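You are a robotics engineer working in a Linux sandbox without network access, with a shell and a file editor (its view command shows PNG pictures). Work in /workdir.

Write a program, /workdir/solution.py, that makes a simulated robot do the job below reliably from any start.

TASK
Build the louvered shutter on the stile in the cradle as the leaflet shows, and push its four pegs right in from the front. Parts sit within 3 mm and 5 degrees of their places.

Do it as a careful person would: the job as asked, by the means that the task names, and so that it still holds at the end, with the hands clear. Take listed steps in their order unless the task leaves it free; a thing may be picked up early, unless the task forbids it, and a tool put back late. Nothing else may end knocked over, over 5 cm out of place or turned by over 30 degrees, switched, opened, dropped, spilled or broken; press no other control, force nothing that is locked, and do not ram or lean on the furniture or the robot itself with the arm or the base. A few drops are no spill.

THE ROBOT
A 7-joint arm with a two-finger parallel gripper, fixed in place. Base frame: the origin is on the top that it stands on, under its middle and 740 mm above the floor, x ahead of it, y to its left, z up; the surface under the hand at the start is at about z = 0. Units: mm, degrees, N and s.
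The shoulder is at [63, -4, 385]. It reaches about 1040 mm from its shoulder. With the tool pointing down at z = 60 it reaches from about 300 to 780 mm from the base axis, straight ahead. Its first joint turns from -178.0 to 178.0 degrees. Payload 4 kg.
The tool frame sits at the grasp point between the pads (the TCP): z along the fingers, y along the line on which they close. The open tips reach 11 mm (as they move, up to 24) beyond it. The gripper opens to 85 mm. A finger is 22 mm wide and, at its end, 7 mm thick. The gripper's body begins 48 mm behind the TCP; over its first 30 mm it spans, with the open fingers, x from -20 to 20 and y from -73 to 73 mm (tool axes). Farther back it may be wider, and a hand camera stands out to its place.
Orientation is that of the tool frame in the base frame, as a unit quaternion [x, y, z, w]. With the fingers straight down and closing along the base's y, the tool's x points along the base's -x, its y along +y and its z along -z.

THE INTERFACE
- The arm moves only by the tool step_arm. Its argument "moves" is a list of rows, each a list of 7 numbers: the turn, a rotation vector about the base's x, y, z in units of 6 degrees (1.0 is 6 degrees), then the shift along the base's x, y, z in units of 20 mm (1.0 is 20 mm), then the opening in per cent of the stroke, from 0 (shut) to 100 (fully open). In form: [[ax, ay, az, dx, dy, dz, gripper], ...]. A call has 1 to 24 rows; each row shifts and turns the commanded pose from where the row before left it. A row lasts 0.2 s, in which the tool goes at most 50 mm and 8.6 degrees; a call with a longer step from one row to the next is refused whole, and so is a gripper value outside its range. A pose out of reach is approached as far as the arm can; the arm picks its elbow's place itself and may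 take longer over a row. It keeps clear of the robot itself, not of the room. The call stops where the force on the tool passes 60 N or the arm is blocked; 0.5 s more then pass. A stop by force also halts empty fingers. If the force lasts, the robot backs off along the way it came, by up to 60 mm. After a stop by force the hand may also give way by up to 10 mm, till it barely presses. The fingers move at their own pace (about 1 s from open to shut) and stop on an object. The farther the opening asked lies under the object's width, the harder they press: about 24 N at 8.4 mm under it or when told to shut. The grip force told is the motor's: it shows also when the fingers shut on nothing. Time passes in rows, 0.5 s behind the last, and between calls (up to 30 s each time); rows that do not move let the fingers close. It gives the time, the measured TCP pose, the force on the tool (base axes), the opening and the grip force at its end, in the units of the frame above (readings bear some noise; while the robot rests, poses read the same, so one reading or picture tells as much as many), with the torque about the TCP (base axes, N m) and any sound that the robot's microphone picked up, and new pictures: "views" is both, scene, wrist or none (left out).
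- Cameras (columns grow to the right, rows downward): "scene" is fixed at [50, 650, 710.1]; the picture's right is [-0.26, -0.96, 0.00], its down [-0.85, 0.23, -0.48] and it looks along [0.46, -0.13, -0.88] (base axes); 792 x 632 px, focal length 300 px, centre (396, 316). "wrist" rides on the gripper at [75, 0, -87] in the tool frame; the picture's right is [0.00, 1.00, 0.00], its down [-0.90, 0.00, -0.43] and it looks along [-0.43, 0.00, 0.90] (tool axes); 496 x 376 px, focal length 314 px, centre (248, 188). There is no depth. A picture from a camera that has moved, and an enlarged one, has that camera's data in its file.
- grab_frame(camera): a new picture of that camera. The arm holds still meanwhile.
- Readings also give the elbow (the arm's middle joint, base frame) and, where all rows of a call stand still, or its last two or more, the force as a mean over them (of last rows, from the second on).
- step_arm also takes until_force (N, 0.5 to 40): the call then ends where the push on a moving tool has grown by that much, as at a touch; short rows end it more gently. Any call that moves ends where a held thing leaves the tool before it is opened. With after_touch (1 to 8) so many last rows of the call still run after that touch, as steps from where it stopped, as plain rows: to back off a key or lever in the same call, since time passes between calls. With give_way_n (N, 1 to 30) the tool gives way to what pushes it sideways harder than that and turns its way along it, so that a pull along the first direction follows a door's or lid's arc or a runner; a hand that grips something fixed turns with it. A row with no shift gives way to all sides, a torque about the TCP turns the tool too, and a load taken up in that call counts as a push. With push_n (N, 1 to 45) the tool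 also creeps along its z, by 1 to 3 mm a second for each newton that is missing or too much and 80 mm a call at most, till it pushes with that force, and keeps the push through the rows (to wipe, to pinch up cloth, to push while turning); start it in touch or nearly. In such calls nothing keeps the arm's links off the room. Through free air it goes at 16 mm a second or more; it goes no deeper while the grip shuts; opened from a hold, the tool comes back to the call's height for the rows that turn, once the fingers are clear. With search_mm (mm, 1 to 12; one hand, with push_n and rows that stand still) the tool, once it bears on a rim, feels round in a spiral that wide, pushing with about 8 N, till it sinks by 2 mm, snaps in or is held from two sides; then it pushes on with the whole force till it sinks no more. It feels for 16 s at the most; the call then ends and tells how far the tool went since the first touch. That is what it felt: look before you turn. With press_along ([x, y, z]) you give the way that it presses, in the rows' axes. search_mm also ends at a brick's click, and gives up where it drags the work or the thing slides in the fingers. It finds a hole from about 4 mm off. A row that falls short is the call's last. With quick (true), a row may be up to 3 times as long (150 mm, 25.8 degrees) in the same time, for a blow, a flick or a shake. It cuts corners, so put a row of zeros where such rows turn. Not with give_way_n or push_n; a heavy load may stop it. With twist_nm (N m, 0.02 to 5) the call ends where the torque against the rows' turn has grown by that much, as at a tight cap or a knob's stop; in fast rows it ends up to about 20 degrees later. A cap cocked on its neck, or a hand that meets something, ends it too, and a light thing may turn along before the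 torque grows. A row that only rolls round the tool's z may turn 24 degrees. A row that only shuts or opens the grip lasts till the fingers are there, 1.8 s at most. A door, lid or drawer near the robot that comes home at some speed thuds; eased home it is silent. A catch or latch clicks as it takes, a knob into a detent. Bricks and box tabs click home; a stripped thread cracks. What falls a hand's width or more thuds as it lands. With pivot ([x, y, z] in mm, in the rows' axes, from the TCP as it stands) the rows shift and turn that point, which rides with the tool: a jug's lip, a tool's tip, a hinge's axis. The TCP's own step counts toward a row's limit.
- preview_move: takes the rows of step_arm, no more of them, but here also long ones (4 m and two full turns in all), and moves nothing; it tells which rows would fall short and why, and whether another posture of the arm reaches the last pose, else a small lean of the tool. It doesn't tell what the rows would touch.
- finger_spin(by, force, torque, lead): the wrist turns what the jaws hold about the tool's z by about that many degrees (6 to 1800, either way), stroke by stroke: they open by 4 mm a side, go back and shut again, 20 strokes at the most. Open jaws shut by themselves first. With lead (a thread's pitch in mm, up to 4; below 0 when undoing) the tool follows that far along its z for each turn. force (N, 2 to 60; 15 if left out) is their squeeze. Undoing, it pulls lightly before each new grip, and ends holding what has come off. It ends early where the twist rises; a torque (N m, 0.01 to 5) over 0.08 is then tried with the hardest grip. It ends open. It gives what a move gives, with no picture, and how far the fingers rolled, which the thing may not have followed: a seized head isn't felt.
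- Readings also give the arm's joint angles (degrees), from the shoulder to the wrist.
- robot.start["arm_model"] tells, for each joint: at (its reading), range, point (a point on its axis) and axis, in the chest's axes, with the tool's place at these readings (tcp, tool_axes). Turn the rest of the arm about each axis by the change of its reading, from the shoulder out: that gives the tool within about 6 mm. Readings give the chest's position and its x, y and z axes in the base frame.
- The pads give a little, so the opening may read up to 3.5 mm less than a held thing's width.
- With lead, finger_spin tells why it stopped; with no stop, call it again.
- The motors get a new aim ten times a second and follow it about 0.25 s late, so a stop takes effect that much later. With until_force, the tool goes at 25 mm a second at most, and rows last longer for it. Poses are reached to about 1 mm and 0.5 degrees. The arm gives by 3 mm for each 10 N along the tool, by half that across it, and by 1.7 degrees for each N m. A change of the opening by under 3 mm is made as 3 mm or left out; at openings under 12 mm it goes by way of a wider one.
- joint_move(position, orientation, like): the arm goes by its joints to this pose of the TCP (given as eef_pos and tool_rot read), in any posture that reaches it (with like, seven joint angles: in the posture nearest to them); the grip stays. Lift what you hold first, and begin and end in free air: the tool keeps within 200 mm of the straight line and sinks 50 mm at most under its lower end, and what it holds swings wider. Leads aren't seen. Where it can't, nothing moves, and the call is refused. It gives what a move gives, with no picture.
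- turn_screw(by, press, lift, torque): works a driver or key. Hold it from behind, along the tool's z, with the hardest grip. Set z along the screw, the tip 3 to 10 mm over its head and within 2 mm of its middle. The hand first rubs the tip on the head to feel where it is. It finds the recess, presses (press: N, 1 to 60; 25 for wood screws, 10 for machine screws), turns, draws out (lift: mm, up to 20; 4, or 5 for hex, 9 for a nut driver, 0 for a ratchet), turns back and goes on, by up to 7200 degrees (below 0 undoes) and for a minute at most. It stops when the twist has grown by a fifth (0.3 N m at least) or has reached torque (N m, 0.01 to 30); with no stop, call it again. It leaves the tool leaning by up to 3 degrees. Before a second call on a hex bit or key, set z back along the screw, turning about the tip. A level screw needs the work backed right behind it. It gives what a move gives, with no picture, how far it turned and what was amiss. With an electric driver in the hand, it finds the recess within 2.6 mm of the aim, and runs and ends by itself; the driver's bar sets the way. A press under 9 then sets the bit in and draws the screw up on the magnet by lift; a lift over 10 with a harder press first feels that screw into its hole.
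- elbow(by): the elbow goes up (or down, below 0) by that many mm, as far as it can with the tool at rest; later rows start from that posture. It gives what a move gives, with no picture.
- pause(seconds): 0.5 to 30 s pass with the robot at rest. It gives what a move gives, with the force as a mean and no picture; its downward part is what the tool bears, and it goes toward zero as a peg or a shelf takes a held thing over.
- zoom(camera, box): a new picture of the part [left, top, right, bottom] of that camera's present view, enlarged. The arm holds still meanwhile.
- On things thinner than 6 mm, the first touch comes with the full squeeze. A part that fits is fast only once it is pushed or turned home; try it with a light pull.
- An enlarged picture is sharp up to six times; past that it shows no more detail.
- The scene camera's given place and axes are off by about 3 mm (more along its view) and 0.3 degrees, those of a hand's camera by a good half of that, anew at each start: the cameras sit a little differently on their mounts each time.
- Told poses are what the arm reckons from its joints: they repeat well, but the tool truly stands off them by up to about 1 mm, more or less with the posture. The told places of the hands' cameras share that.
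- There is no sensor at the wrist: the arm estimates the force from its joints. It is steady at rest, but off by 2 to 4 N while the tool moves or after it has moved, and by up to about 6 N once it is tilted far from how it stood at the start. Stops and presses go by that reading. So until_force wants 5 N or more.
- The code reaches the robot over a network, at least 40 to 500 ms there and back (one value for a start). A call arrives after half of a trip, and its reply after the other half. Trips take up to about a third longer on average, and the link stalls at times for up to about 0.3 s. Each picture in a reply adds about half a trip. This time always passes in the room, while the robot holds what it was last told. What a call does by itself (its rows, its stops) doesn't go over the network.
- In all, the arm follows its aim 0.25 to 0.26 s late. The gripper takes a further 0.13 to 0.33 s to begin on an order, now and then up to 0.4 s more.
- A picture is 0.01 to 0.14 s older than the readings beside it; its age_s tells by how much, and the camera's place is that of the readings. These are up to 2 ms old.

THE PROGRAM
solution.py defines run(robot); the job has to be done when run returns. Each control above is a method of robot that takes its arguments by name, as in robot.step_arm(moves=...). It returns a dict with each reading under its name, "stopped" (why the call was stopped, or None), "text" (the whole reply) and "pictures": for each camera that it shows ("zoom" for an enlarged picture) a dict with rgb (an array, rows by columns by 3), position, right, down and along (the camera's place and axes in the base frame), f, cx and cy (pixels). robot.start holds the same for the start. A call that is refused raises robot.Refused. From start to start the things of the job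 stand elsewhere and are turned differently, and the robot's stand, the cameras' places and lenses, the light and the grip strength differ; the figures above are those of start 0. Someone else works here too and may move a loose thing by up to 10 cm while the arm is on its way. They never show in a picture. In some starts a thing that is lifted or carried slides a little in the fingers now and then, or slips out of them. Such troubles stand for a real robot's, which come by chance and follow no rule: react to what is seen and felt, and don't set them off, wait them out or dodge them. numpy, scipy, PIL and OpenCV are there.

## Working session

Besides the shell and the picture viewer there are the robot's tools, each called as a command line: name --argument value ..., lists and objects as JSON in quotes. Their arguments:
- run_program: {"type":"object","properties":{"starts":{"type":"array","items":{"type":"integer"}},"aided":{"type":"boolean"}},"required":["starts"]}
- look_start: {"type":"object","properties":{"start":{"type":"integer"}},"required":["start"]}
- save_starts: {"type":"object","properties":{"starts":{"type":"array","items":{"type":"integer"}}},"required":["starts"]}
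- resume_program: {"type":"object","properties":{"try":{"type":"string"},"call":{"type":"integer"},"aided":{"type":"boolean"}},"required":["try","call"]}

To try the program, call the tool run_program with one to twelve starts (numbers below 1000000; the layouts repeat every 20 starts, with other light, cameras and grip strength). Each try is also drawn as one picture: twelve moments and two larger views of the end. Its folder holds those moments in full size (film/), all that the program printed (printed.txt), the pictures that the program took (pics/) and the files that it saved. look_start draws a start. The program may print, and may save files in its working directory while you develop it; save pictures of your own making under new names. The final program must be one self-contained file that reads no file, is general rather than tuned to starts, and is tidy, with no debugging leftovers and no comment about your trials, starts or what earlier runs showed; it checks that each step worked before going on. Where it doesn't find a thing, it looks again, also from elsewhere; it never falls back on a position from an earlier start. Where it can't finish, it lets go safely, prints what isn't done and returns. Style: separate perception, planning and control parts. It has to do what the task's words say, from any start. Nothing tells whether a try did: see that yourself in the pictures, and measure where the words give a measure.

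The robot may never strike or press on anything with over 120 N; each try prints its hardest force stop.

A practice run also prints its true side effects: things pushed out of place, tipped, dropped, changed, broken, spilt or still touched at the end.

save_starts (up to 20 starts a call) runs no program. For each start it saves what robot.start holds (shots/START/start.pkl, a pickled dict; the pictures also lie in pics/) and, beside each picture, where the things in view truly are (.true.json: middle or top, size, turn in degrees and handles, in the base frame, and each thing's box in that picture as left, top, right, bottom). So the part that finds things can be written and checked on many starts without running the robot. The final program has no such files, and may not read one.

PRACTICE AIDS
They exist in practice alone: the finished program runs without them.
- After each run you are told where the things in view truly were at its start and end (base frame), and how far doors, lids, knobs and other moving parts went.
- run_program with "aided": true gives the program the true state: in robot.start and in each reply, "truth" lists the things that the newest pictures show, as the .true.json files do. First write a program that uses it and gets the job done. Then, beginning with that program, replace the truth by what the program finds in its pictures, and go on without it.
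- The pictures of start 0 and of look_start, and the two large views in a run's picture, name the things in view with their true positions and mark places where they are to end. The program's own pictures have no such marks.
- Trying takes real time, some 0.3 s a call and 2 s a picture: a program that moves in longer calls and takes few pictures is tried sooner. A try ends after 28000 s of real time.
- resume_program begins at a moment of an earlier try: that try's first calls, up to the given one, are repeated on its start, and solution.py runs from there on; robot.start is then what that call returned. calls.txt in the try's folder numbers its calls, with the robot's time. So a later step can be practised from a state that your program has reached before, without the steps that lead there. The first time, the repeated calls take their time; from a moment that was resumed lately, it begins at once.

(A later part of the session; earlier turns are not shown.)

```bash
cd /workdir && wc -l src/*.py dev/*.py && cat src/a_base.py src/b_parts.py
```

```text
   228 src/a_base.py
   206 src/b_parts.py
   378 src/c_view.py
   312 src/k_kin.py
   293 src/l_grips.py
   139 src/m_arm.py
   122 src/n_look.py
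   117 src/p_hand.py
   232 src/r_job.py
     6 dev/ck.py
    21 dev/dbg.py
    25 dev/env.py
    50 dev/exp1.py
    22 dev/exp2.py
    25 dev/exp3.py
    30 dev/feas.py
    81 dev/hook.py
    40 dev/kin0.py
    24 dev/lean.py
    52 dev/lib0.py
    17 dev/mklay.py
    12 dev/mont.py
    15 dev/ortho.py
    25 dev/rect.py
    52 dev/trips.py
  2524 total
"""Builds a louvered shutter on the cradled stile and pins it with four pegs.

Lengths are in mm and angles in degrees, in the robot's base frame unless a
name says otherwise. The file has four parts: geometry, perception, planning
and control; the job itself comes last.
"""
import functools
import itertools
import re

import cv2
import numpy as np
from scipy.optimize import least_squares
from scipy.spatial import ConvexHull
from scipy.spatial.transform import Rotation

# =============================================================================
# Geometry
# =============================================================================

EX, EY, EZ = np.eye(3)


def unit(vector):
    vector = np.asarray(vector, float)
    return vector / np.linalg.norm(vector, axis=-1, keepdims=True)


def sin(angle):
    return np.sin(np.radians(angle))


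def cos(angle):
    return np.cos(np.radians(angle))


def heading(angle):
    """The level unit vector at this bearing."""
    return np.array([cos(angle), sin(angle), 0.0])


def bearing(vector):
    return float(np.degrees(np.arctan2(vector[1], vector[0])))


def angle_between(first, second):
    return float(np.degrees(np.arccos(np.clip(unit(first) @ unit(second), -1, 1))))


def turn(rotvec):
    """The rotation matrix of a rotation vector."""
    return Rotation.from_rotvec(np.asarray(rotvec, float), degrees=True).as_matrix()


def rotvec_of(matrix):
    return Rotation.from_matrix(matrix).as_rotvec(degrees=True)


def axes_from(z_axis, y_hint):
    """Right-handed axes, as columns, with this z and a y nearest to the hint."""
    z_axis = unit(z_axis)
    y_axis = unit(y_hint - z_axis * (z_axis @ y_hint))
    return np.column_stack([np.cross(y_axis, z_axis), y_axis, z_axis])


class Pose:
    """A place and its axes. `a @ b` chains poses; `a(points)` maps points."""

    def __init__(self, position=(0, 0, 0), axes=None):
        self.p = np.array(position, float)
        self.R = np.eye(3) if axes is None else np.array(axes, float)

    x = property(lambda self: self.R[:, 0])
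    y = property(lambda self: self.R[:, 1])
    z = property(lambda self: self.R[:, 2])

    def __call__(self, points):
        return np.asarray(points, float) @ self.R.T + self.p

    def __matmul__(self, other):
        return Pose(self(other.p), self.R @ other.R)

    def inverse(self):
        return Pose(-self.p @ self.R, self.R.T)

    def local(self, points):
        return (np.asarray(points, float) - self.p) @ self.R

    def shifted(self, shift):
        return Pose(self.p + shift, self.R)

    def turned(self, rotvec, about=None):
        """This pose turned about a point, by default its own origin."""
        about = self.p if about is None else about
        rotation = turn(rotvec)
        return Pose(about + rotation @ (self.p - about), rotation @ self.R)

    def nudged(self, change):
        """This pose after a shift and a turn (six numbers) in its own axes."""
        return self @ Pose(change[:3], turn(change[3:]))

    def reversed(self):
        """This pose after a half turn about its own z."""
        return Pose(self.p, self.R * [-1, -1, 1])

    def toward(self, other, share):
        return Pose(self.p + share * (other.p - self.p),
                    turn(share * rotvec_of(other.R @ self.R.T)) @ self.R)


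class Solid:
    """A union of boxes, each with its middle, half sizes and axes."""

    def __init__(self, centres=(), halves=(), axes=()):
        self.centres, self.halves = np.reshape(centres, (-1, 3)), np.reshape(halves, (-1, 3))
        self.axes = np.reshape(axes, (-1, 3, 3))

    @staticmethod
    def box(xs, ys, zs):
        spans = np.array([xs, ys, zs], float)
        return Solid(spans.mean(axis=1), np.ptp(spans, axis=1) / 2, np.eye(3))

    def __add__(self, other):
        return Solid(np.vstack([self.centres, other.centres]), np.vstack([self.halves, other.halves]),
                     np.concatenate([self.axes, other.axes]))

    def at(self, pose):
        return Solid(pose(self.centres), self.halves, pose.R @ self.axes)

    def grown(self, margin):
        return Solid(self.centres, self.halves + margin, self.axes)

    def near(self, point, radius):
        keep = self._distances(point[None])[:, 0] < radius
        return Solid(self.centres[keep], self.halves[keep], self.axes[keep])

    def _local(self, points):
        return (points[None] - self.centres[:, None]) @ self.axes

    def _distances(self, points):
        beyond = np.abs(self._local(points)) - self.halves[:, None]
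        outside = np.maximum(beyond, 0)
        return np.sqrt(np.einsum("ijk,ijk->ij", outside, outside)) + np.minimum(beyond.max(axis=2), 0)

    def distance(self, points):
        """How far each point lies outside the solid; below zero if inside."""
        return self._distances(points).min(axis=0, initial=1e3)

    def _free_share(self, starts, ends):
        """The share of each straight way that lies before the solid."""
        start = self._local(starts)
        run = self._local(ends) - start
        run[np.abs(run) < 1e-9] = 1e-9
        first, second = (-self.halves[:, None] - start) / run, (self.halves[:, None] - start) / run
        enters, leaves = np.minimum(first, second).max(axis=2), np.maximum(first, second).min(axis=2)
        return np.where((enters < leaves) & (leaves > 0), enters, 1.0).min(axis=0, initial=1.0)

    def hides(self, eye, points):
        """Whether the solid stands between the eye and each point."""
        return self._free_share(eye[None], points) < 1

    def top_under(self, points, ceiling):
        """The height of the solid's top, or of the table, at each point's place."""
        ground = points * [1, 1, 0]
        return ceiling * (1 - self._free_share(ground + ceiling * EZ, ground))

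    def corners(self):
        signs = np.array(list(itertools.product((-1, 1), repeat=3)))
        return self.centres[:, None] + (signs * self.halves[:, None]) @ self.axes.transpose(0, 2, 1)

    def skin(self, spacing):
        """Points all over the surface."""
        clouds = []
        for centre, half, axes in zip(self.centres, self.halves, self.axes):
            ticks = [np.linspace(-1, 1, int(np.ceil(2 * h / spacing)) + 1) for h in half]
            grid = np.stack(np.meshgrid(*ticks), axis=-1).reshape(-1, 3)
            clouds.append(centre + (grid[np.abs(grid).max(axis=1) == 1] * half) @ axes.T)
        return np.vstack(clouds)


class Outline:
    """Sample points along the edges of a part that can show in a picture, in its own frame.

    Each point has its edge's direction, the way out of the part, and the normals of the
    two faces that meet there. It shows where the first face is seen and the second is not.
    """

    def __init__(self, rows=()):
        self.rows = np.reshape(rows, (-1, 16))
        self.points, self.along, self.outward, self.seen, self.unseen = np.split(self.rows[:, :15], 5, axis=1)
        self.rim = self.rows[:, 15] > 0

    def __add__(self, other):
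        return Outline(np.vstack([self.rows, other.rows]))

    def where(self, keep):
        return Outline(self.rows[keep])

    @staticmethod
    def edge(start, end, outward, seen, unseen, rim=False):
        length = np.linalg.norm(end - start)
        along = (end - start) / length
        steps = np.linspace(1.0, length - 1.0, int(np.clip(length / 1.5, 3, 12 + length / 5)))
        return Outline([[*(start + step * along), *along, *outward, *seen, *unseen, rim] for step in steps])

    @staticmethod
    def bar(*sections, bevel=0.0):
        """The silhouette of a convex bar along x, from sections (x, half width, half height)."""
        corners = np.array([[x, y * (width - a), z * (height - b)] for x, width, height in sections
                            for y in (-1, 1) for z in (-1, 1) for a, b in {(bevel, 0), (0, bevel)}], float)
        hull, outline = ConvexHull(corners), Outline()
        for face, neighbours in enumerate(hull.neighbors):
            for other in neighbours:
                seen, unseen = hull.equations[[face, other], :3]
                start, end = corners[np.intersect1d(hull.simplices[face], hull.simplices[other])]
                if seen @ unseen < 0.999 and np.linalg.norm(end - start) > 3:
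                    outline += Outline.edge(start, end, unit(seen + unseen), seen, unseen)
        return outline

    @staticmethod
    def hole(centre, half_a, half_b):
        """The rim of a rectangular hole in a face whose normal is half_a x half_b."""
        normal, outline = unit(np.cross(half_a, half_b)), Outline()
        for out, side in ((half_a, half_b), (-half_a, half_b), (half_b, half_a), (-half_b, half_a)):
            outline += Outline.edge(centre + out - side, centre + out + side, unit(-out), normal, -normal, True)
        return outline


# -----------------------------------------------------------------------------
# The hand, in the tool frame, and the robot's stand, in the base frame.

def tip_reach(opening):
    """How far the fingertips reach beyond the TCP; they move on arcs."""
    return np.sqrt(57.15 ** 2 - (opening / 2 - 5.5) ** 2) - 32.65


def strut(start, end, half_x, half_y):
    """A box that runs between two (y, z) points of the tool's middle plane."""
    start, end = np.array([0, *start], float), np.array([0, *end], float)
    axes = axes_from(end - start, np.cross(end - start, EX))
    return Solid((start + end) / 2, [half_x, half_y, np.linalg.norm(end - start) / 2], axes)


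def finger_solids(opening):
    """The two fingers' ends, and their links."""
    gap, tip = opening / 2, tip_reach(opening)
    end = Solid.box((-11, 11), (gap, gap + 7), (tip - 37.5, tip))
    end += Solid.box((-7.5, 7.5), (gap + 6, gap + 13.5), (tip - 40, tip - 5))
    links = strut((gap + 8, tip - 9), (gap + 26, tip - 52), 7.5, 5)
    links += Solid.box((-14, 14), (gap, gap + 31), (tip - 60, tip - 41))
    links += strut((gap + 25, tip - 54), (53 + opening / 6, -84), 17, 7)
    links += strut((gap + 7, tip - 47), (13, -75), 19, 6)
    opposite = Pose(axes=turn(180 * EZ))
    return end + end.at(opposite), links + links.at(opposite)


PALM = (Solid.box((-20, 20), (-60, 60), (-95, -70)) + Solid.box((-20, 20), (-25, 25), (-70, -48))
        + Solid.box((-38, 38), (-22, 22), (-170, -88)) + Solid.box((-25, 25), (-42, 42), (-170, -80))
        + Solid.box((-57, -30), (-18, 18), (-125, -83)) + Solid.box((30, 78), (-46, 46), (-172, -135)))
CAMERA_PLACE = np.array([75.0, 0.0, -87.0])
HAND_CAMERA = Solid.box((-13, 13), (-13, 13), (-26, 1)).at(Pose(CAMERA_PLACE, turn(-25.5 * EY)))
STAND = (Solid.box((-90, 120), (-130, 190), (78, 100)) + Solid.box((-100, 100), (-100, 100), (0, 80))
         + Solid.box((12, 108), (-48, 48), (100, 440)) + Solid.box((-85, -25), (110, 190), (100, 900)))


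def hand_solid(opening):
    return sum(finger_solids(opening), Solid())


@functools.lru_cache(maxsize=None)
def hand_skin(opening):
    ends, links = finger_solids(opening)
    return np.vstack([ends.skin(5.0), links.skin(10.0), (PALM + HAND_CAMERA).skin(20.0)])


# -----------------------------------------------------------------------------
# The parts. Each has its origin in its middle (a peg: in the middle of its head),
# x along it (a peg: toward its tip), and z up as it lies on the table.

SLOT_X, SLOT_ANGLE, SLOT_DEPTH = (np.arange(10) - 4.5) * 29.0, 35.0, 12.0
MORTISE_X, PEG_HOLE_DEPTH, PEG_HEAD = np.array([-172.0, 172.0]), 17.0, 18.0


class Pattern:
    """How a thing is told from above, on a map with cells of some size at one of some levels.

    `face` and `around` are rectangles (x0, x1, y0, y1) that do and don't have its colour.
    """

    def __init__(self, colour, levels, face, around, cell=3.0, reversible=True):
        self.colour, self.levels, self.face, self.around = colour, levels, face, around
        self.cell, self.reversible = cell, reversible


class Kind:
    """A kind of part: how many there are, its shape and its look.

    After any of the quarter turns about its length that are `alike`, it is the same as before.
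    """

    def __init__(self, name, count, alike, solid, outline, pattern):
        self.name, self.count, self.alike = name, count, alike
        self.solid, self.outline, self.pattern = solid, outline, pattern
        self.half = solid.halves[0]
        self.width = 2 * self.half[1]
        self.skin = solid.skin(8.0)
        self.length = np.ptp(self.skin[:, 0])
        self.underside = self.skin[self.skin[:, 2] < 0]


def quarter_turns(count):
    return Pose(axes=turn(90 * count * EX))


def centred(half_x, half_y, half_z):
    return Solid.box((-half_x, half_x), (-half_y, half_y), (-half_z, half_z))


def margins(x0, x1, half_y, gap=2.0, width=5.0):
    """Four strips round a rectangle."""
    return [(x0, x1, half_y + gap, half_y + gap + width), (x0, x1, -half_y - gap - width, -half_y - gap),
            (x0 - gap - width, x0 - gap, -half_y, half_y), (x1 + gap, x1 + gap + width, -half_y, half_y)]


def stile_outline(up):
    """A stile with its slots facing up (1) or down (-1)."""
    outline = Outline.bar((-195, 15, 18), (195, 15, 18), bevel=0.8)
    if up > 0:
        outline = outline.where(outline.points[:, 2] > 5)
    for x in MORTISE_X:
        for side in (-1, 1):
            centre = np.array([x, 15 * side, up * (18 - PEG_HOLE_DEPTH)])
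            outline += Outline.hole(centre, 3.45 * side * EZ, 3.45 * EX)
    return outline


def slotted_face(up):
    outline = Outline()
    for x in SLOT_X:
        outline += Outline.hole(np.array([x, 0, 18 * up]), 16.35 * heading(SLOT_ANGLE),
                                3.3 * up * heading(SLOT_ANGLE + 90))
    for x in MORTISE_X:
        outline += Outline.hole(np.array([x, 0, 18 * up]), 14.35 * EX, 5.3 * up * EY)
    return outline


def slot_patches():
    """Small squares that lie within the slots and mortises."""
    spots = [x * EX + step * heading(SLOT_ANGLE) for x in SLOT_X for step in np.linspace(-13, 13, 7)]
    spots += [(x + step) * EX for x in MORTISE_X for step in np.linspace(-11, 11, 12)]
    return [(x - 1.8, x + 1.8, y - 1.8, y + 1.8) for x, y, _ in spots]


def rail_outline():
    outline = Outline.bar((-62, 22.5, 15), (62, 22.5, 15), bevel=0.8)
    outline += Outline.bar((-89, 12.5, 3.5), (-87.5, 14, 5), (87.5, 14, 5), (89, 12.5, 3.5))
    for x in (-62 - PEG_HOLE_DEPTH, 62 + PEG_HOLE_DEPTH):
        for side in (-1, 1):
            outline += Outline.hole(np.array([x, 0, 5 * side]), 3.8 * side * EX, 3.8 * EY)
    return outline


LOWER_STILE = Kind("lower stile", 1, [0], centred(195, 15, 18), stile_outline(1) + slotted_face(1),
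                   Pattern("bright", [54], [(-194, 194, -14, 14)], slot_patches()))
UPPER_STILE = Kind("upper stile", 1, [0], centred(195, 15, 18), stile_outline(-1) + slotted_face(-1),
                   Pattern("cream", [28], [(-193, 193, -12, 12), (-193, -180, -12, 12), (180, 193, -12, 12)],
                           margins(-195, 195, 15, gap=7)))
RAIL = Kind("rail", 2, [0, 2], centred(62, 22.5, 15) + centred(89, 14, 5), rail_outline(),
            Pattern("cream", [22], [(-60, 60, -20, 20), (62, 86, -12, 12), (-86, -62, -12, 12)],
                    margins(-89, 89, 22.5, gap=6)))
SLAT = Kind("slat", 10, [0, 2], centred(73.5, 16, 3),
            Outline.bar((-73.5, 14.5, 1.5), (-72, 16, 3), (72, 16, 3), (73.5, 14.5, 1.5)),
            Pattern("yellow", [16, 5, 40], [(-72, 72, -15, 15)], margins(-73.5, 73.5, 16)))
PEG = Kind("peg", 4, [0, 1, 2, 3], centred(7, 8, 8) + Solid.box((-11, 35), (-3, 3), (-3, 3)),
           Outline.bar((-11, 3, 3), (-7, 8, 8), (7, 8, 8)) + Outline.bar((0, 3, 3), (33.5, 3, 3), (35, 1.5, 1.5)),
           Pattern("brown", [9, 27], [(-8, 6, -7, 7), (8, 34, -2.5, 2.5)],
                   margins(-11, 35, 8, gap=4) + [(13, 35, 6, 11), (13, 35, -11, -6)], 2.0, False))

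TABLE = Solid.box((-2000, 2000), (-2000, 2000), (-500, 0))

# The cradle, with the two sticks that are fixed beside it, in the lower stile's frame: -y is the front.
CRADLE = sum([Solid.box((-215, 215), (-40, 40), (-36, -18)), Solid.box((-211, 211), (-16, 16), (-18, -6))]
             + [Solid.box((x - 25, x + 25), (-33, 33), (-18, 8)) for x in (-100, 100)]
             + [Solid.box((-341, 281), (y - 6.5, y + 6.5), (-36, -24)) for y in (-113, -193)], Solid())

# The leaflet on its stand, from the middle of its lower edge; it leans toward y.
LEAFLET = (Solid.box((-218, 218), (-5, 12), (0, 315)).at(Pose(axes=turn(-30 * EX)))
           + Solid.box((-218, 218), (100, 190), (0, 180)))
LEAFLET_FOOT = Pattern("white", [0], [(-208, 208, 3, 12)],
                       [(-208, 208, -12, -3), (218, 232, 0, 8), (-232, -218, 0, 8)], reversible=False)


class Part:
    """A part of some kind at a pose. A `stray` one was dropped or moved, and may lie on others."""

    def __init__(self, kind, pose, stray=False):
        self.kind, self.pose, self.stray = kind, pose, stray

    @property
    def solid(self):
        return self.kind.solid.at(self.pose)

    @property
    def side(self):
        """The number of quarter turns about the part's length that brings its z nearest to straight up."""
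        return int(np.argmax([(self.pose @ quarter_turns(count)).z[2] for count in range(4)]))

    def stances(self):
        """The poses that describe this part equally well, with the same side up."""
        return [self.pose, self.pose.reversed()] if self.kind.pattern.reversible else [self.pose]

    def lies_like(self, pose, slack):
        """Whether both ends of the part are that near to where they would be at the pose."""
        probes = np.array([[1, 1, 0], [-1, -1, 0]]) * [self.kind.length / 2, self.kind.half[1], 0]
        return any(np.abs(stance(probes) - pose(probes)).max() < slack for stance in self.stances())


def on_table(kind, pose):
    """The pose moved up or down until the part touches the table."""
    return pose.shifted(-pose(kind.skin)[:, 2].min() * EZ)


def settled(kind, pose, ground):
    """The pose in which a part rests on the ground's solids when laid at this place and bearing."""
    level = Pose(pose.p * [1, 1, 0], turn(bearing(pose.x) * EZ))
    points = kind.underside
    inset = points - np.clip(points, -3.0, 3.0)
    lifts = ground.near(level.p, 220).top_under(level(inset), 70.0) - points[:, 2]
    slopes = np.linspace(-0.5, 0.5, 201)
    heights = (lifts - slopes[:, None] * points[:, 0]).max(axis=1)
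    best = (heights + np.abs(slopes)).argmin()
    return level.shifted(heights[best] * EZ).turned(-np.degrees(np.arctan(slopes[best])) * level.y)
```

```bash
cd /workdir && cat src/k_kin.py
```

```text
# =============================================================================
# Planning
# =============================================================================


class Setback(Exception):
    """A step did not work or cannot be planned."""


class Kinematics:
    """The arm as a ball shoulder, an elbow and a ball wrist."""

    SWIVELS = np.arange(-75.0, 76.0, 7.5)
    LIMIT_MARGIN = np.array([5.0, 5.0, 10.0, 3.0, 10.0, 4.0, 8.0])

    def __init__(self, start):
        model = start["arm_model"]
        points = np.array(model["point"]) + start["chest position"]
        tcp = np.array(model["tcp"]) + start["chest position"]
        self.shoulder = np.array([points[0, 0], points[0, 1], points[1, 2]])
        self.upper_arm = np.linalg.norm(points[3] - points[1])
        self.forearm = np.linalg.norm(points[5] - points[3])
        self.hand = np.linalg.norm(tcp - points[5])
        self.limits = np.array(model["range"])

    def outward(self, point):
        """The level direction from the shoulder to a point."""
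        return unit((point - self.shoulder) * [1, 1, 0])

    def forward(self, joints):
        """Elbows, wrists, TCPs and tool axes for rows of joint angles."""
        q = np.atleast_2d(joints) * [1, 1, -1, 1, -1, 1, -1]
        upper = Rotation.from_euler("ZYZ", q[:, :3], degrees=True)
        fore = upper * Rotation.from_euler("Y", q[:, 3:4], degrees=True)
        tool = fore * Rotation.from_euler("ZYZ", q[:, 4:] + [0, 0, 180], degrees=True)
        elbow = self.shoulder + self.upper_arm * upper.apply(EZ)
        wrist = elbow + self.forearm * fore.apply(EZ)
        return elbow, wrist, wrist + self.hand * tool.apply(EZ), tool.as_matrix()

    def solutions(self, pose):
        """Joint angles that reach the pose, limits aside: for each swivel of the elbow, two wrists."""
        reach = pose.p - self.hand * pose.z - self.shoulder
        span = np.linalg.norm(reach)
        bend = (span ** 2 - self.upper_arm ** 2 - self.forearm ** 2) / (2 * self.upper_arm * self.forearm)
        if not -1 < bend < 1 or np.hypot(*reach[:2]) < 100:
            return np.empty((0, 7))
        line = reach / span
        rise = unit(EZ - line * line[2])
        out = np.outer(cos(self.SWIVELS), rise) + np.outer(sin(self.SWIVELS), np.cross(line, rise))
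        along = (self.upper_arm ** 2 - self.forearm ** 2 + span ** 2) / (2 * span)
        elbow = along * line + np.sqrt(self.upper_arm ** 2 - along ** 2) * out
        upper, fore = unit(elbow), unit(reach - elbow)
        hinge = unit(np.cross(upper, fore))
        shoulder_axes = np.stack([np.cross(hinge, upper), hinge, upper], axis=2)
        fore_axes = np.stack([np.cross(hinge, fore), hinge, fore], axis=2)
        wrist_axes = fore_axes.transpose(0, 2, 1) @ pose.R @ np.diag([-1.0, -1.0, 1.0])
        shoulder = min(self._ball_angles(shoulder_axes), key=lambda q: np.abs(q[:, 2]).min())
        elbow_angle = np.full((len(upper), 1), np.degrees(np.arccos(bend)))
        joints = np.vstack([np.hstack([shoulder, elbow_angle, wrist]) for wrist in self._ball_angles(wrist_axes)])
        return (joints * [1, 1, -1, 1, -1, 1, -1] + 180) % 360 - 180

    def posture(self, pose, near=None):
        """The easiest joint angles that reach the pose well inside the limits, and their cost.

        With `near`, the way from those angles counts as well. Out of reach gives (None, inf).
        """
        joints = self.solutions(pose)
        if not len(joints) or joints[0, 3] < 14:
            return None, np.inf
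        room = np.minimum(joints - self.limits[:, 0], self.limits[:, 1] - joints) - self.LIMIT_MARGIN
        cost = (np.abs(np.tile(self.SWIVELS, 2)) / 25 + np.abs(joints[:, 4]) / 150 + np.abs(joints[:, 6]) / 360
                + 1.5 * ramp(joints[:, 5], 25, 0) + ramp(joints[:, 3], 40, 14) ** 2
                + (ramp(room, 12, 0) ** 2).sum(axis=1))
        if near is not None:
            cost += np.abs(joints - near)[:, 3:].sum(axis=1) / 400
        cost[room.min(axis=1) < 0] = np.inf
        best = cost.argmin()
        return (joints[best] if np.isfinite(cost[best]) else None), cost[best]

    def nearest(self, pose, near):
        """The joint angles for the pose that are nearest to those given, or None."""
        joints = self.solutions(pose)
        if not len(joints):
            return None
        gap = np.abs(joints - near) @ [0.2, 1, 0.2, 1, 1, 1, 1] + np.abs(np.tile(self.SWIVELS, 2))
        gap[np.minimum(joints - self.limits[:, 0], self.limits[:, 1] - joints).min(axis=1) < 2] = np.inf
        return joints[gap.argmin()] if np.isfinite(gap.min()) else None

    def sweep(self, first, last):
        """Tool poses and joint angles along an even turn of all joints, about 40 mm or 8 degrees apart."""
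        travel = np.abs(last - first) @ [2.0, 2.0, 1.0, 1.5, 0.8, 0.8, 0.8]
        joints = np.linspace(first, last, 2 + int(max(np.abs(last - first).max() / 8, travel / 14)))[1:]
        _, _, places, axes = self.forward(joints)
        return [(Pose(*place), q) for *place, q in zip(places, axes, joints)]

    @staticmethod
    def _ball_angles(axes):
        """Both sets of z-y-z angles for each of these rotation matrices."""
        first = np.arctan2(axes[:, 1, 2], axes[:, 0, 2])
        second = np.arccos(np.clip(axes[:, 2, 2], -1, 1))
        third = np.arctan2(axes[:, 2, 1], -axes[:, 2, 0])
        angles = np.degrees(np.column_stack([first, second, third]))
        flipped = (angles * [1, -1, 1] + [360, 180, 360]) % 360 - 180
        return angles, flipped


def straight(start, end, step=40.0, spin=7.5):
    """Poses along a straight line, at most `step` mm and `spin` degrees apart."""
    count = max(np.linalg.norm(end.p - start.p) / step, np.linalg.norm(rotvec_of(end.R @ start.R.T)) / spin)
    count = max(1, int(np.ceil(count)))
    return [start.toward(end, (i + 1) / count) for i in range(count)]


def leaning(out, lean):
    """Tool axes that point `lean` degrees from straight down toward `out`, the camera on that side."""
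    z_axis, x_axis = sin(lean) * out - cos(lean) * EZ, cos(lean) * out + sin(lean) * EZ
    return np.column_stack([x_axis, np.cross(z_axis, x_axis), z_axis])


def laden_skin(opening, held):
    """Points on the hand and on the part that it holds, if any, in the tool frame."""
    points = hand_skin(round(opening))
    return points if held is None else np.vstack([points, held.pose(held.kind.skin)])


class World:
    """What is known to stand where: fixtures by name, loose parts, and parts that are built in."""

    def __init__(self):
        self.fixtures = {}
        self.loose, self.built = [], []
        self.stile = None
        self.table_outline = None

    def solid(self, *without):
        parts = [part.solid for part in self.loose + self.built if part not in without]
        return sum(parts + list(self.fixtures.values()), TABLE)

    def all_of(self, kind):
        return [part for part in self.loose if part.kind is kind]

    def missing(self, kind, held):
        """How many parts of this kind are neither built in, nor held, nor known to lie somewhere."""
        return kind.count - [part.kind for part in self.loose + self.built + [held] if part].count(kind)

    def lookalikes(self, kind):
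        """The known solids that could be taken for a part of this kind, or hide it."""
        cradle = Solid() if kind is PEG else self.fixtures["cradle"] + self.built[0].solid
        return sum([part.solid for part in self.loose + self.built[1:]], STAND + self.fixtures["leaflet"] + cradle)

    def mark_table(self):
        """Takes the area between the things that stand on the table as safe to lay parts on."""
        things = sum([part.solid for part in self.loose], self.fixtures["cradle"] + STAND)
        self.table_outline = ConvexHull(things.corners().reshape(-1, 3)[:, :2]).equations

    def overhang(self, points):
        """How far each point lies outside that area; below zero if inside."""
        return (points[:, :2] @ self.table_outline[:, :2].T + self.table_outline[:, 2]).max(axis=1)


class Planner:
    """Checks poses against the world, and finds viewpoints."""

    LINK_RADIUS = 50.0

    def __init__(self, kinematics, world):
        self.kinematics, self.world = kinematics, world

    def hand_clearance(self, pose, opening, obstacles, held=None):
        """The least distance of the hand, and of a part held in it, from the obstacles."""
        return (obstacles + STAND).near(pose.p, 260).distance(pose(laden_skin(opening, held))).min()

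    def link_clearance(self, joints, obstacles):
        elbow, wrist, tcp, _ = (values[0] for values in self.kinematics.forward(joints))
        links = (self.kinematics.shoulder, elbow), (elbow, wrist), (wrist, (wrist + tcp) / 2)
        points = np.vstack([np.linspace(start, end, 9) for start, end in links])
        return obstacles.distance(points).min() - self.LINK_RADIUS

    def cost(self, pose, opening, obstacles, margin, near=None, held=None):
        """How awkward the pose is for the arm; infinite if out of reach or too near something."""
        joints, cost = self.kinematics.posture(pose, near)
        if joints is None or self.link_clearance(joints, obstacles) < 15:
            return np.inf
        return cost if self.hand_clearance(pose, opening, obstacles, held) >= margin else np.inf

    def viewpoints(self, points, distance, joints, opening, yaws=(0, 30, -30, 60, -60, 90, -90), unlike=()):
        """Poses from which the hand camera sees these points from about that far, best first.

        The camera keeps away from the places that it is to be `unlike`.
        """
        target, obstacles = points.mean(axis=0), self.world.solid(*self.world.loose)
        sight = np.array([-sin(20), 0, cos(20)])
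        choices = []
        for yaw, lean in itertools.product(yaws, (20, 5, -10, 35, 50)):
            axes = leaning(turn(yaw * EZ) @ self.kinematics.outward(target), lean)
            pose = Pose(target - axes @ (CAMERA_PLACE + distance * sight), axes)
            eye = pose(CAMERA_PLACE)
            hidden = (obstacles.grown(-1) + STAND).hides(eye, points).mean()
            sameness = sum(ramp(angle_between(eye - target, place - target), 50, 5) for place in unlike)
            cost = self.cost(pose, opening, self.world.solid(), 20, joints)
            choices.append((cost + abs(lean - 20) / 25 + 4 * hidden + 6 * sameness, pose))
        return [pose for cost, pose in sorted(choices, key=lambda choice: choice[0]) if np.isfinite(cost)]


class Trip:
    """The way of the hand to a goal: straight up, across by its joints, and straight down.

    A held part is kept low, over the table and away from the shutter, in case it slips.
    """

    MARGIN = 22.0
    LOOSE_LAYER = Solid.box((-2000, 2000), (-2000, 2000), (-500, 36))  # Where a moved part may lie unseen.
    LEVELS = (0, 64, 85, 115, 150, 195, 245, 300, 360, 430)
    LANE_ENDS, LANE_Y = 290.0, -135.0

    def __init__(self, planner, start, joints, goal, opening, held):
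        self.planner, self.kinematics, self.world = planner, planner.kinematics, planner.world
        self.opening, self.held, self.skin = opening, held, laden_skin(opening, held)
        self.start, self.first = start, joints
        self.goal, self.last = goal, self.kinematics.posture(goal, joints)[0]
        if self.last is None:
            raise Setback("a pose is out of reach")
        self.obstacles = self.world.solid() + self.LOOSE_LAYER
        self.rooms = [planner.hand_clearance(pose, opening, self.obstacles, held) - 2 for pose in (start, goal)]

    def stations(self):
        """Poses with their joint angles, from the top of the rise to the top of the descent."""
        routes = [next(filter(None, (self._route(lane, level) for level in self.LEVELS)), None)
                  for lane in self._lanes()]
        if not any(routes):
            raise Setback("no clear route")
        return min(filter(None, routes), key=lambda route: route[0])[1]

    def _lanes(self):
        """Lists of places for the held part to pass: none, and some in front of the cradle."""
        if self.held is None:
            return [[]]
        stile = self.world.stile
        xs = [np.clip(stile.local(pose(self.held.pose.p))[0], -self.LANE_ENDS, self.LANE_ENDS)
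              for pose in (self.start, self.goal)]
        entry, way_out = (stile([x, self.LANE_Y, 0]) for x in xs)
        return [[], [entry], [way_out], [entry, way_out]]

    def _raised(self, pose, joints, level):
        """The pose lifted until all is above a level, and drawn in or out as the arm needs, with its joints."""
        lift = level - pose(self.skin)[:, 2].min()
        if lift < 1:
            return pose, joints
        for shift in (0, -40, 40, -80, 80, -130):
            raised = pose.shifted(lift * EZ + shift * self.kinematics.outward(pose.p))
            if self.kinematics.posture(raised)[0] is not None:
                return raised, self.kinematics.nearest(raised, joints)
        return None, None

    def _between(self, up, over, lane):
        """Stations between two others, near enough to each other for the hand to keep to its line."""
        change = over[1] - up[1]
        count = (np.abs(change) / [70, 60, 90, 70, 90, 80, 400 if self.held is None else 110]).max()
        if self.held is None:
            shares = np.linspace(0, 1, int(count) + 2)[1:-1]
            _, _, places, axes = self.kinematics.forward(up[1] + np.append(shares, 0)[:, None] * change)
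            return [(Pose(*place), up[1] + share * change) for *place, share in zip(places, axes, shares)]
        corners = np.array([up[0](self.held.pose.p), *lane, over[0](self.held.pose.p)]) * [1, 1, 0]
        marks = np.append(0, np.cumsum(np.linalg.norm(np.diff(corners, axis=0), axis=1) + 1))
        count, marks = max(count, marks[-1] / 330), marks / marks[-1]
        shares = np.concatenate([np.linspace(*pair, int(count * (pair[1] - pair[0])) + 2)[1:]
                                 for pair in zip(marks, marks[1:])])[:-1]
        stations = []
        for share in shares:
            _, _, (place,), (axes,) = self.kinematics.forward(up[1] + share * change)
            pose = Pose(place, axes)
            spot = np.array([np.interp(share, marks, values) for values in corners.T])
            level = np.interp(share, (0, 1), [end(self.skin)[:, 2].min() for end, _ in (up, over)])
            pose = pose.shifted((spot - pose(self.held.pose.p)) * [1, 1, 0] + (level - pose(self.skin)[:, 2].min()) * EZ)
            stations.append((pose, self.kinematics.nearest(pose, up[1] + share * change)))
        return stations

    def _clear(self, pose, joints, needed):
        return (self.planner.link_clearance(joints, self.obstacles) >= min(needed, 10)
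                and self.planner.hand_clearance(pose, self.opening, self.obstacles, self.held) >= needed)

    def _margin(self, pose):
        return min(self.MARGIN, *(room + 0.15 * np.linalg.norm(pose.p - end.p)
                                  for end, room in zip((self.start, self.goal), self.rooms)))

    def _route(self, lane, level):
        """The risk and the stations of the route by a lane at a level, or None if it isn't clear."""
        up, over = self._raised(self.start, self.first, level), self._raised(self.goal, self.last, level)
        if up[1] is None or over[1] is None:
            return None
        stations = [up, *self._between(up, over, lane), over]
        if any(joints is None for _, joints in stations):
            return None
        across = [step for (_, first), (_, last) in zip(stations, stations[1:])
                  for step in self.kinematics.sweep(first, last)][:-1]
        rise, descent = straight(self.start, up[0]), straight(self.goal, over[0])
        if (all(self._clear(pose, joints, self._margin(pose)) for pose, joints in across[::-1])
                and all(self._clear(pose, joints, min(6, room))
                        for leg, (_, joints), room in zip((rise, descent), (up, over), self.rooms) for pose in leg)):
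            return self._risk(rise + [pose for pose, _ in across] + descent) + 3 * len(stations), stations
        return None

    def _risk(self, poses):
        """How badly the held part might land, summed over the poses."""
        if self.held is None:
            return 0.0
        middles = np.array([pose(self.held.pose.p) for pose in poses])
        x, y, _ = self.world.stile.local(middles).T
        over_shutter = ramp(np.abs(x), 290, 215) * ramp(y, -120, -50)
        return np.sum(middles[:, 2] / 150 + 2 * over_shutter + 8 * ramp(self.world.overhang(middles), -25, 50))
```

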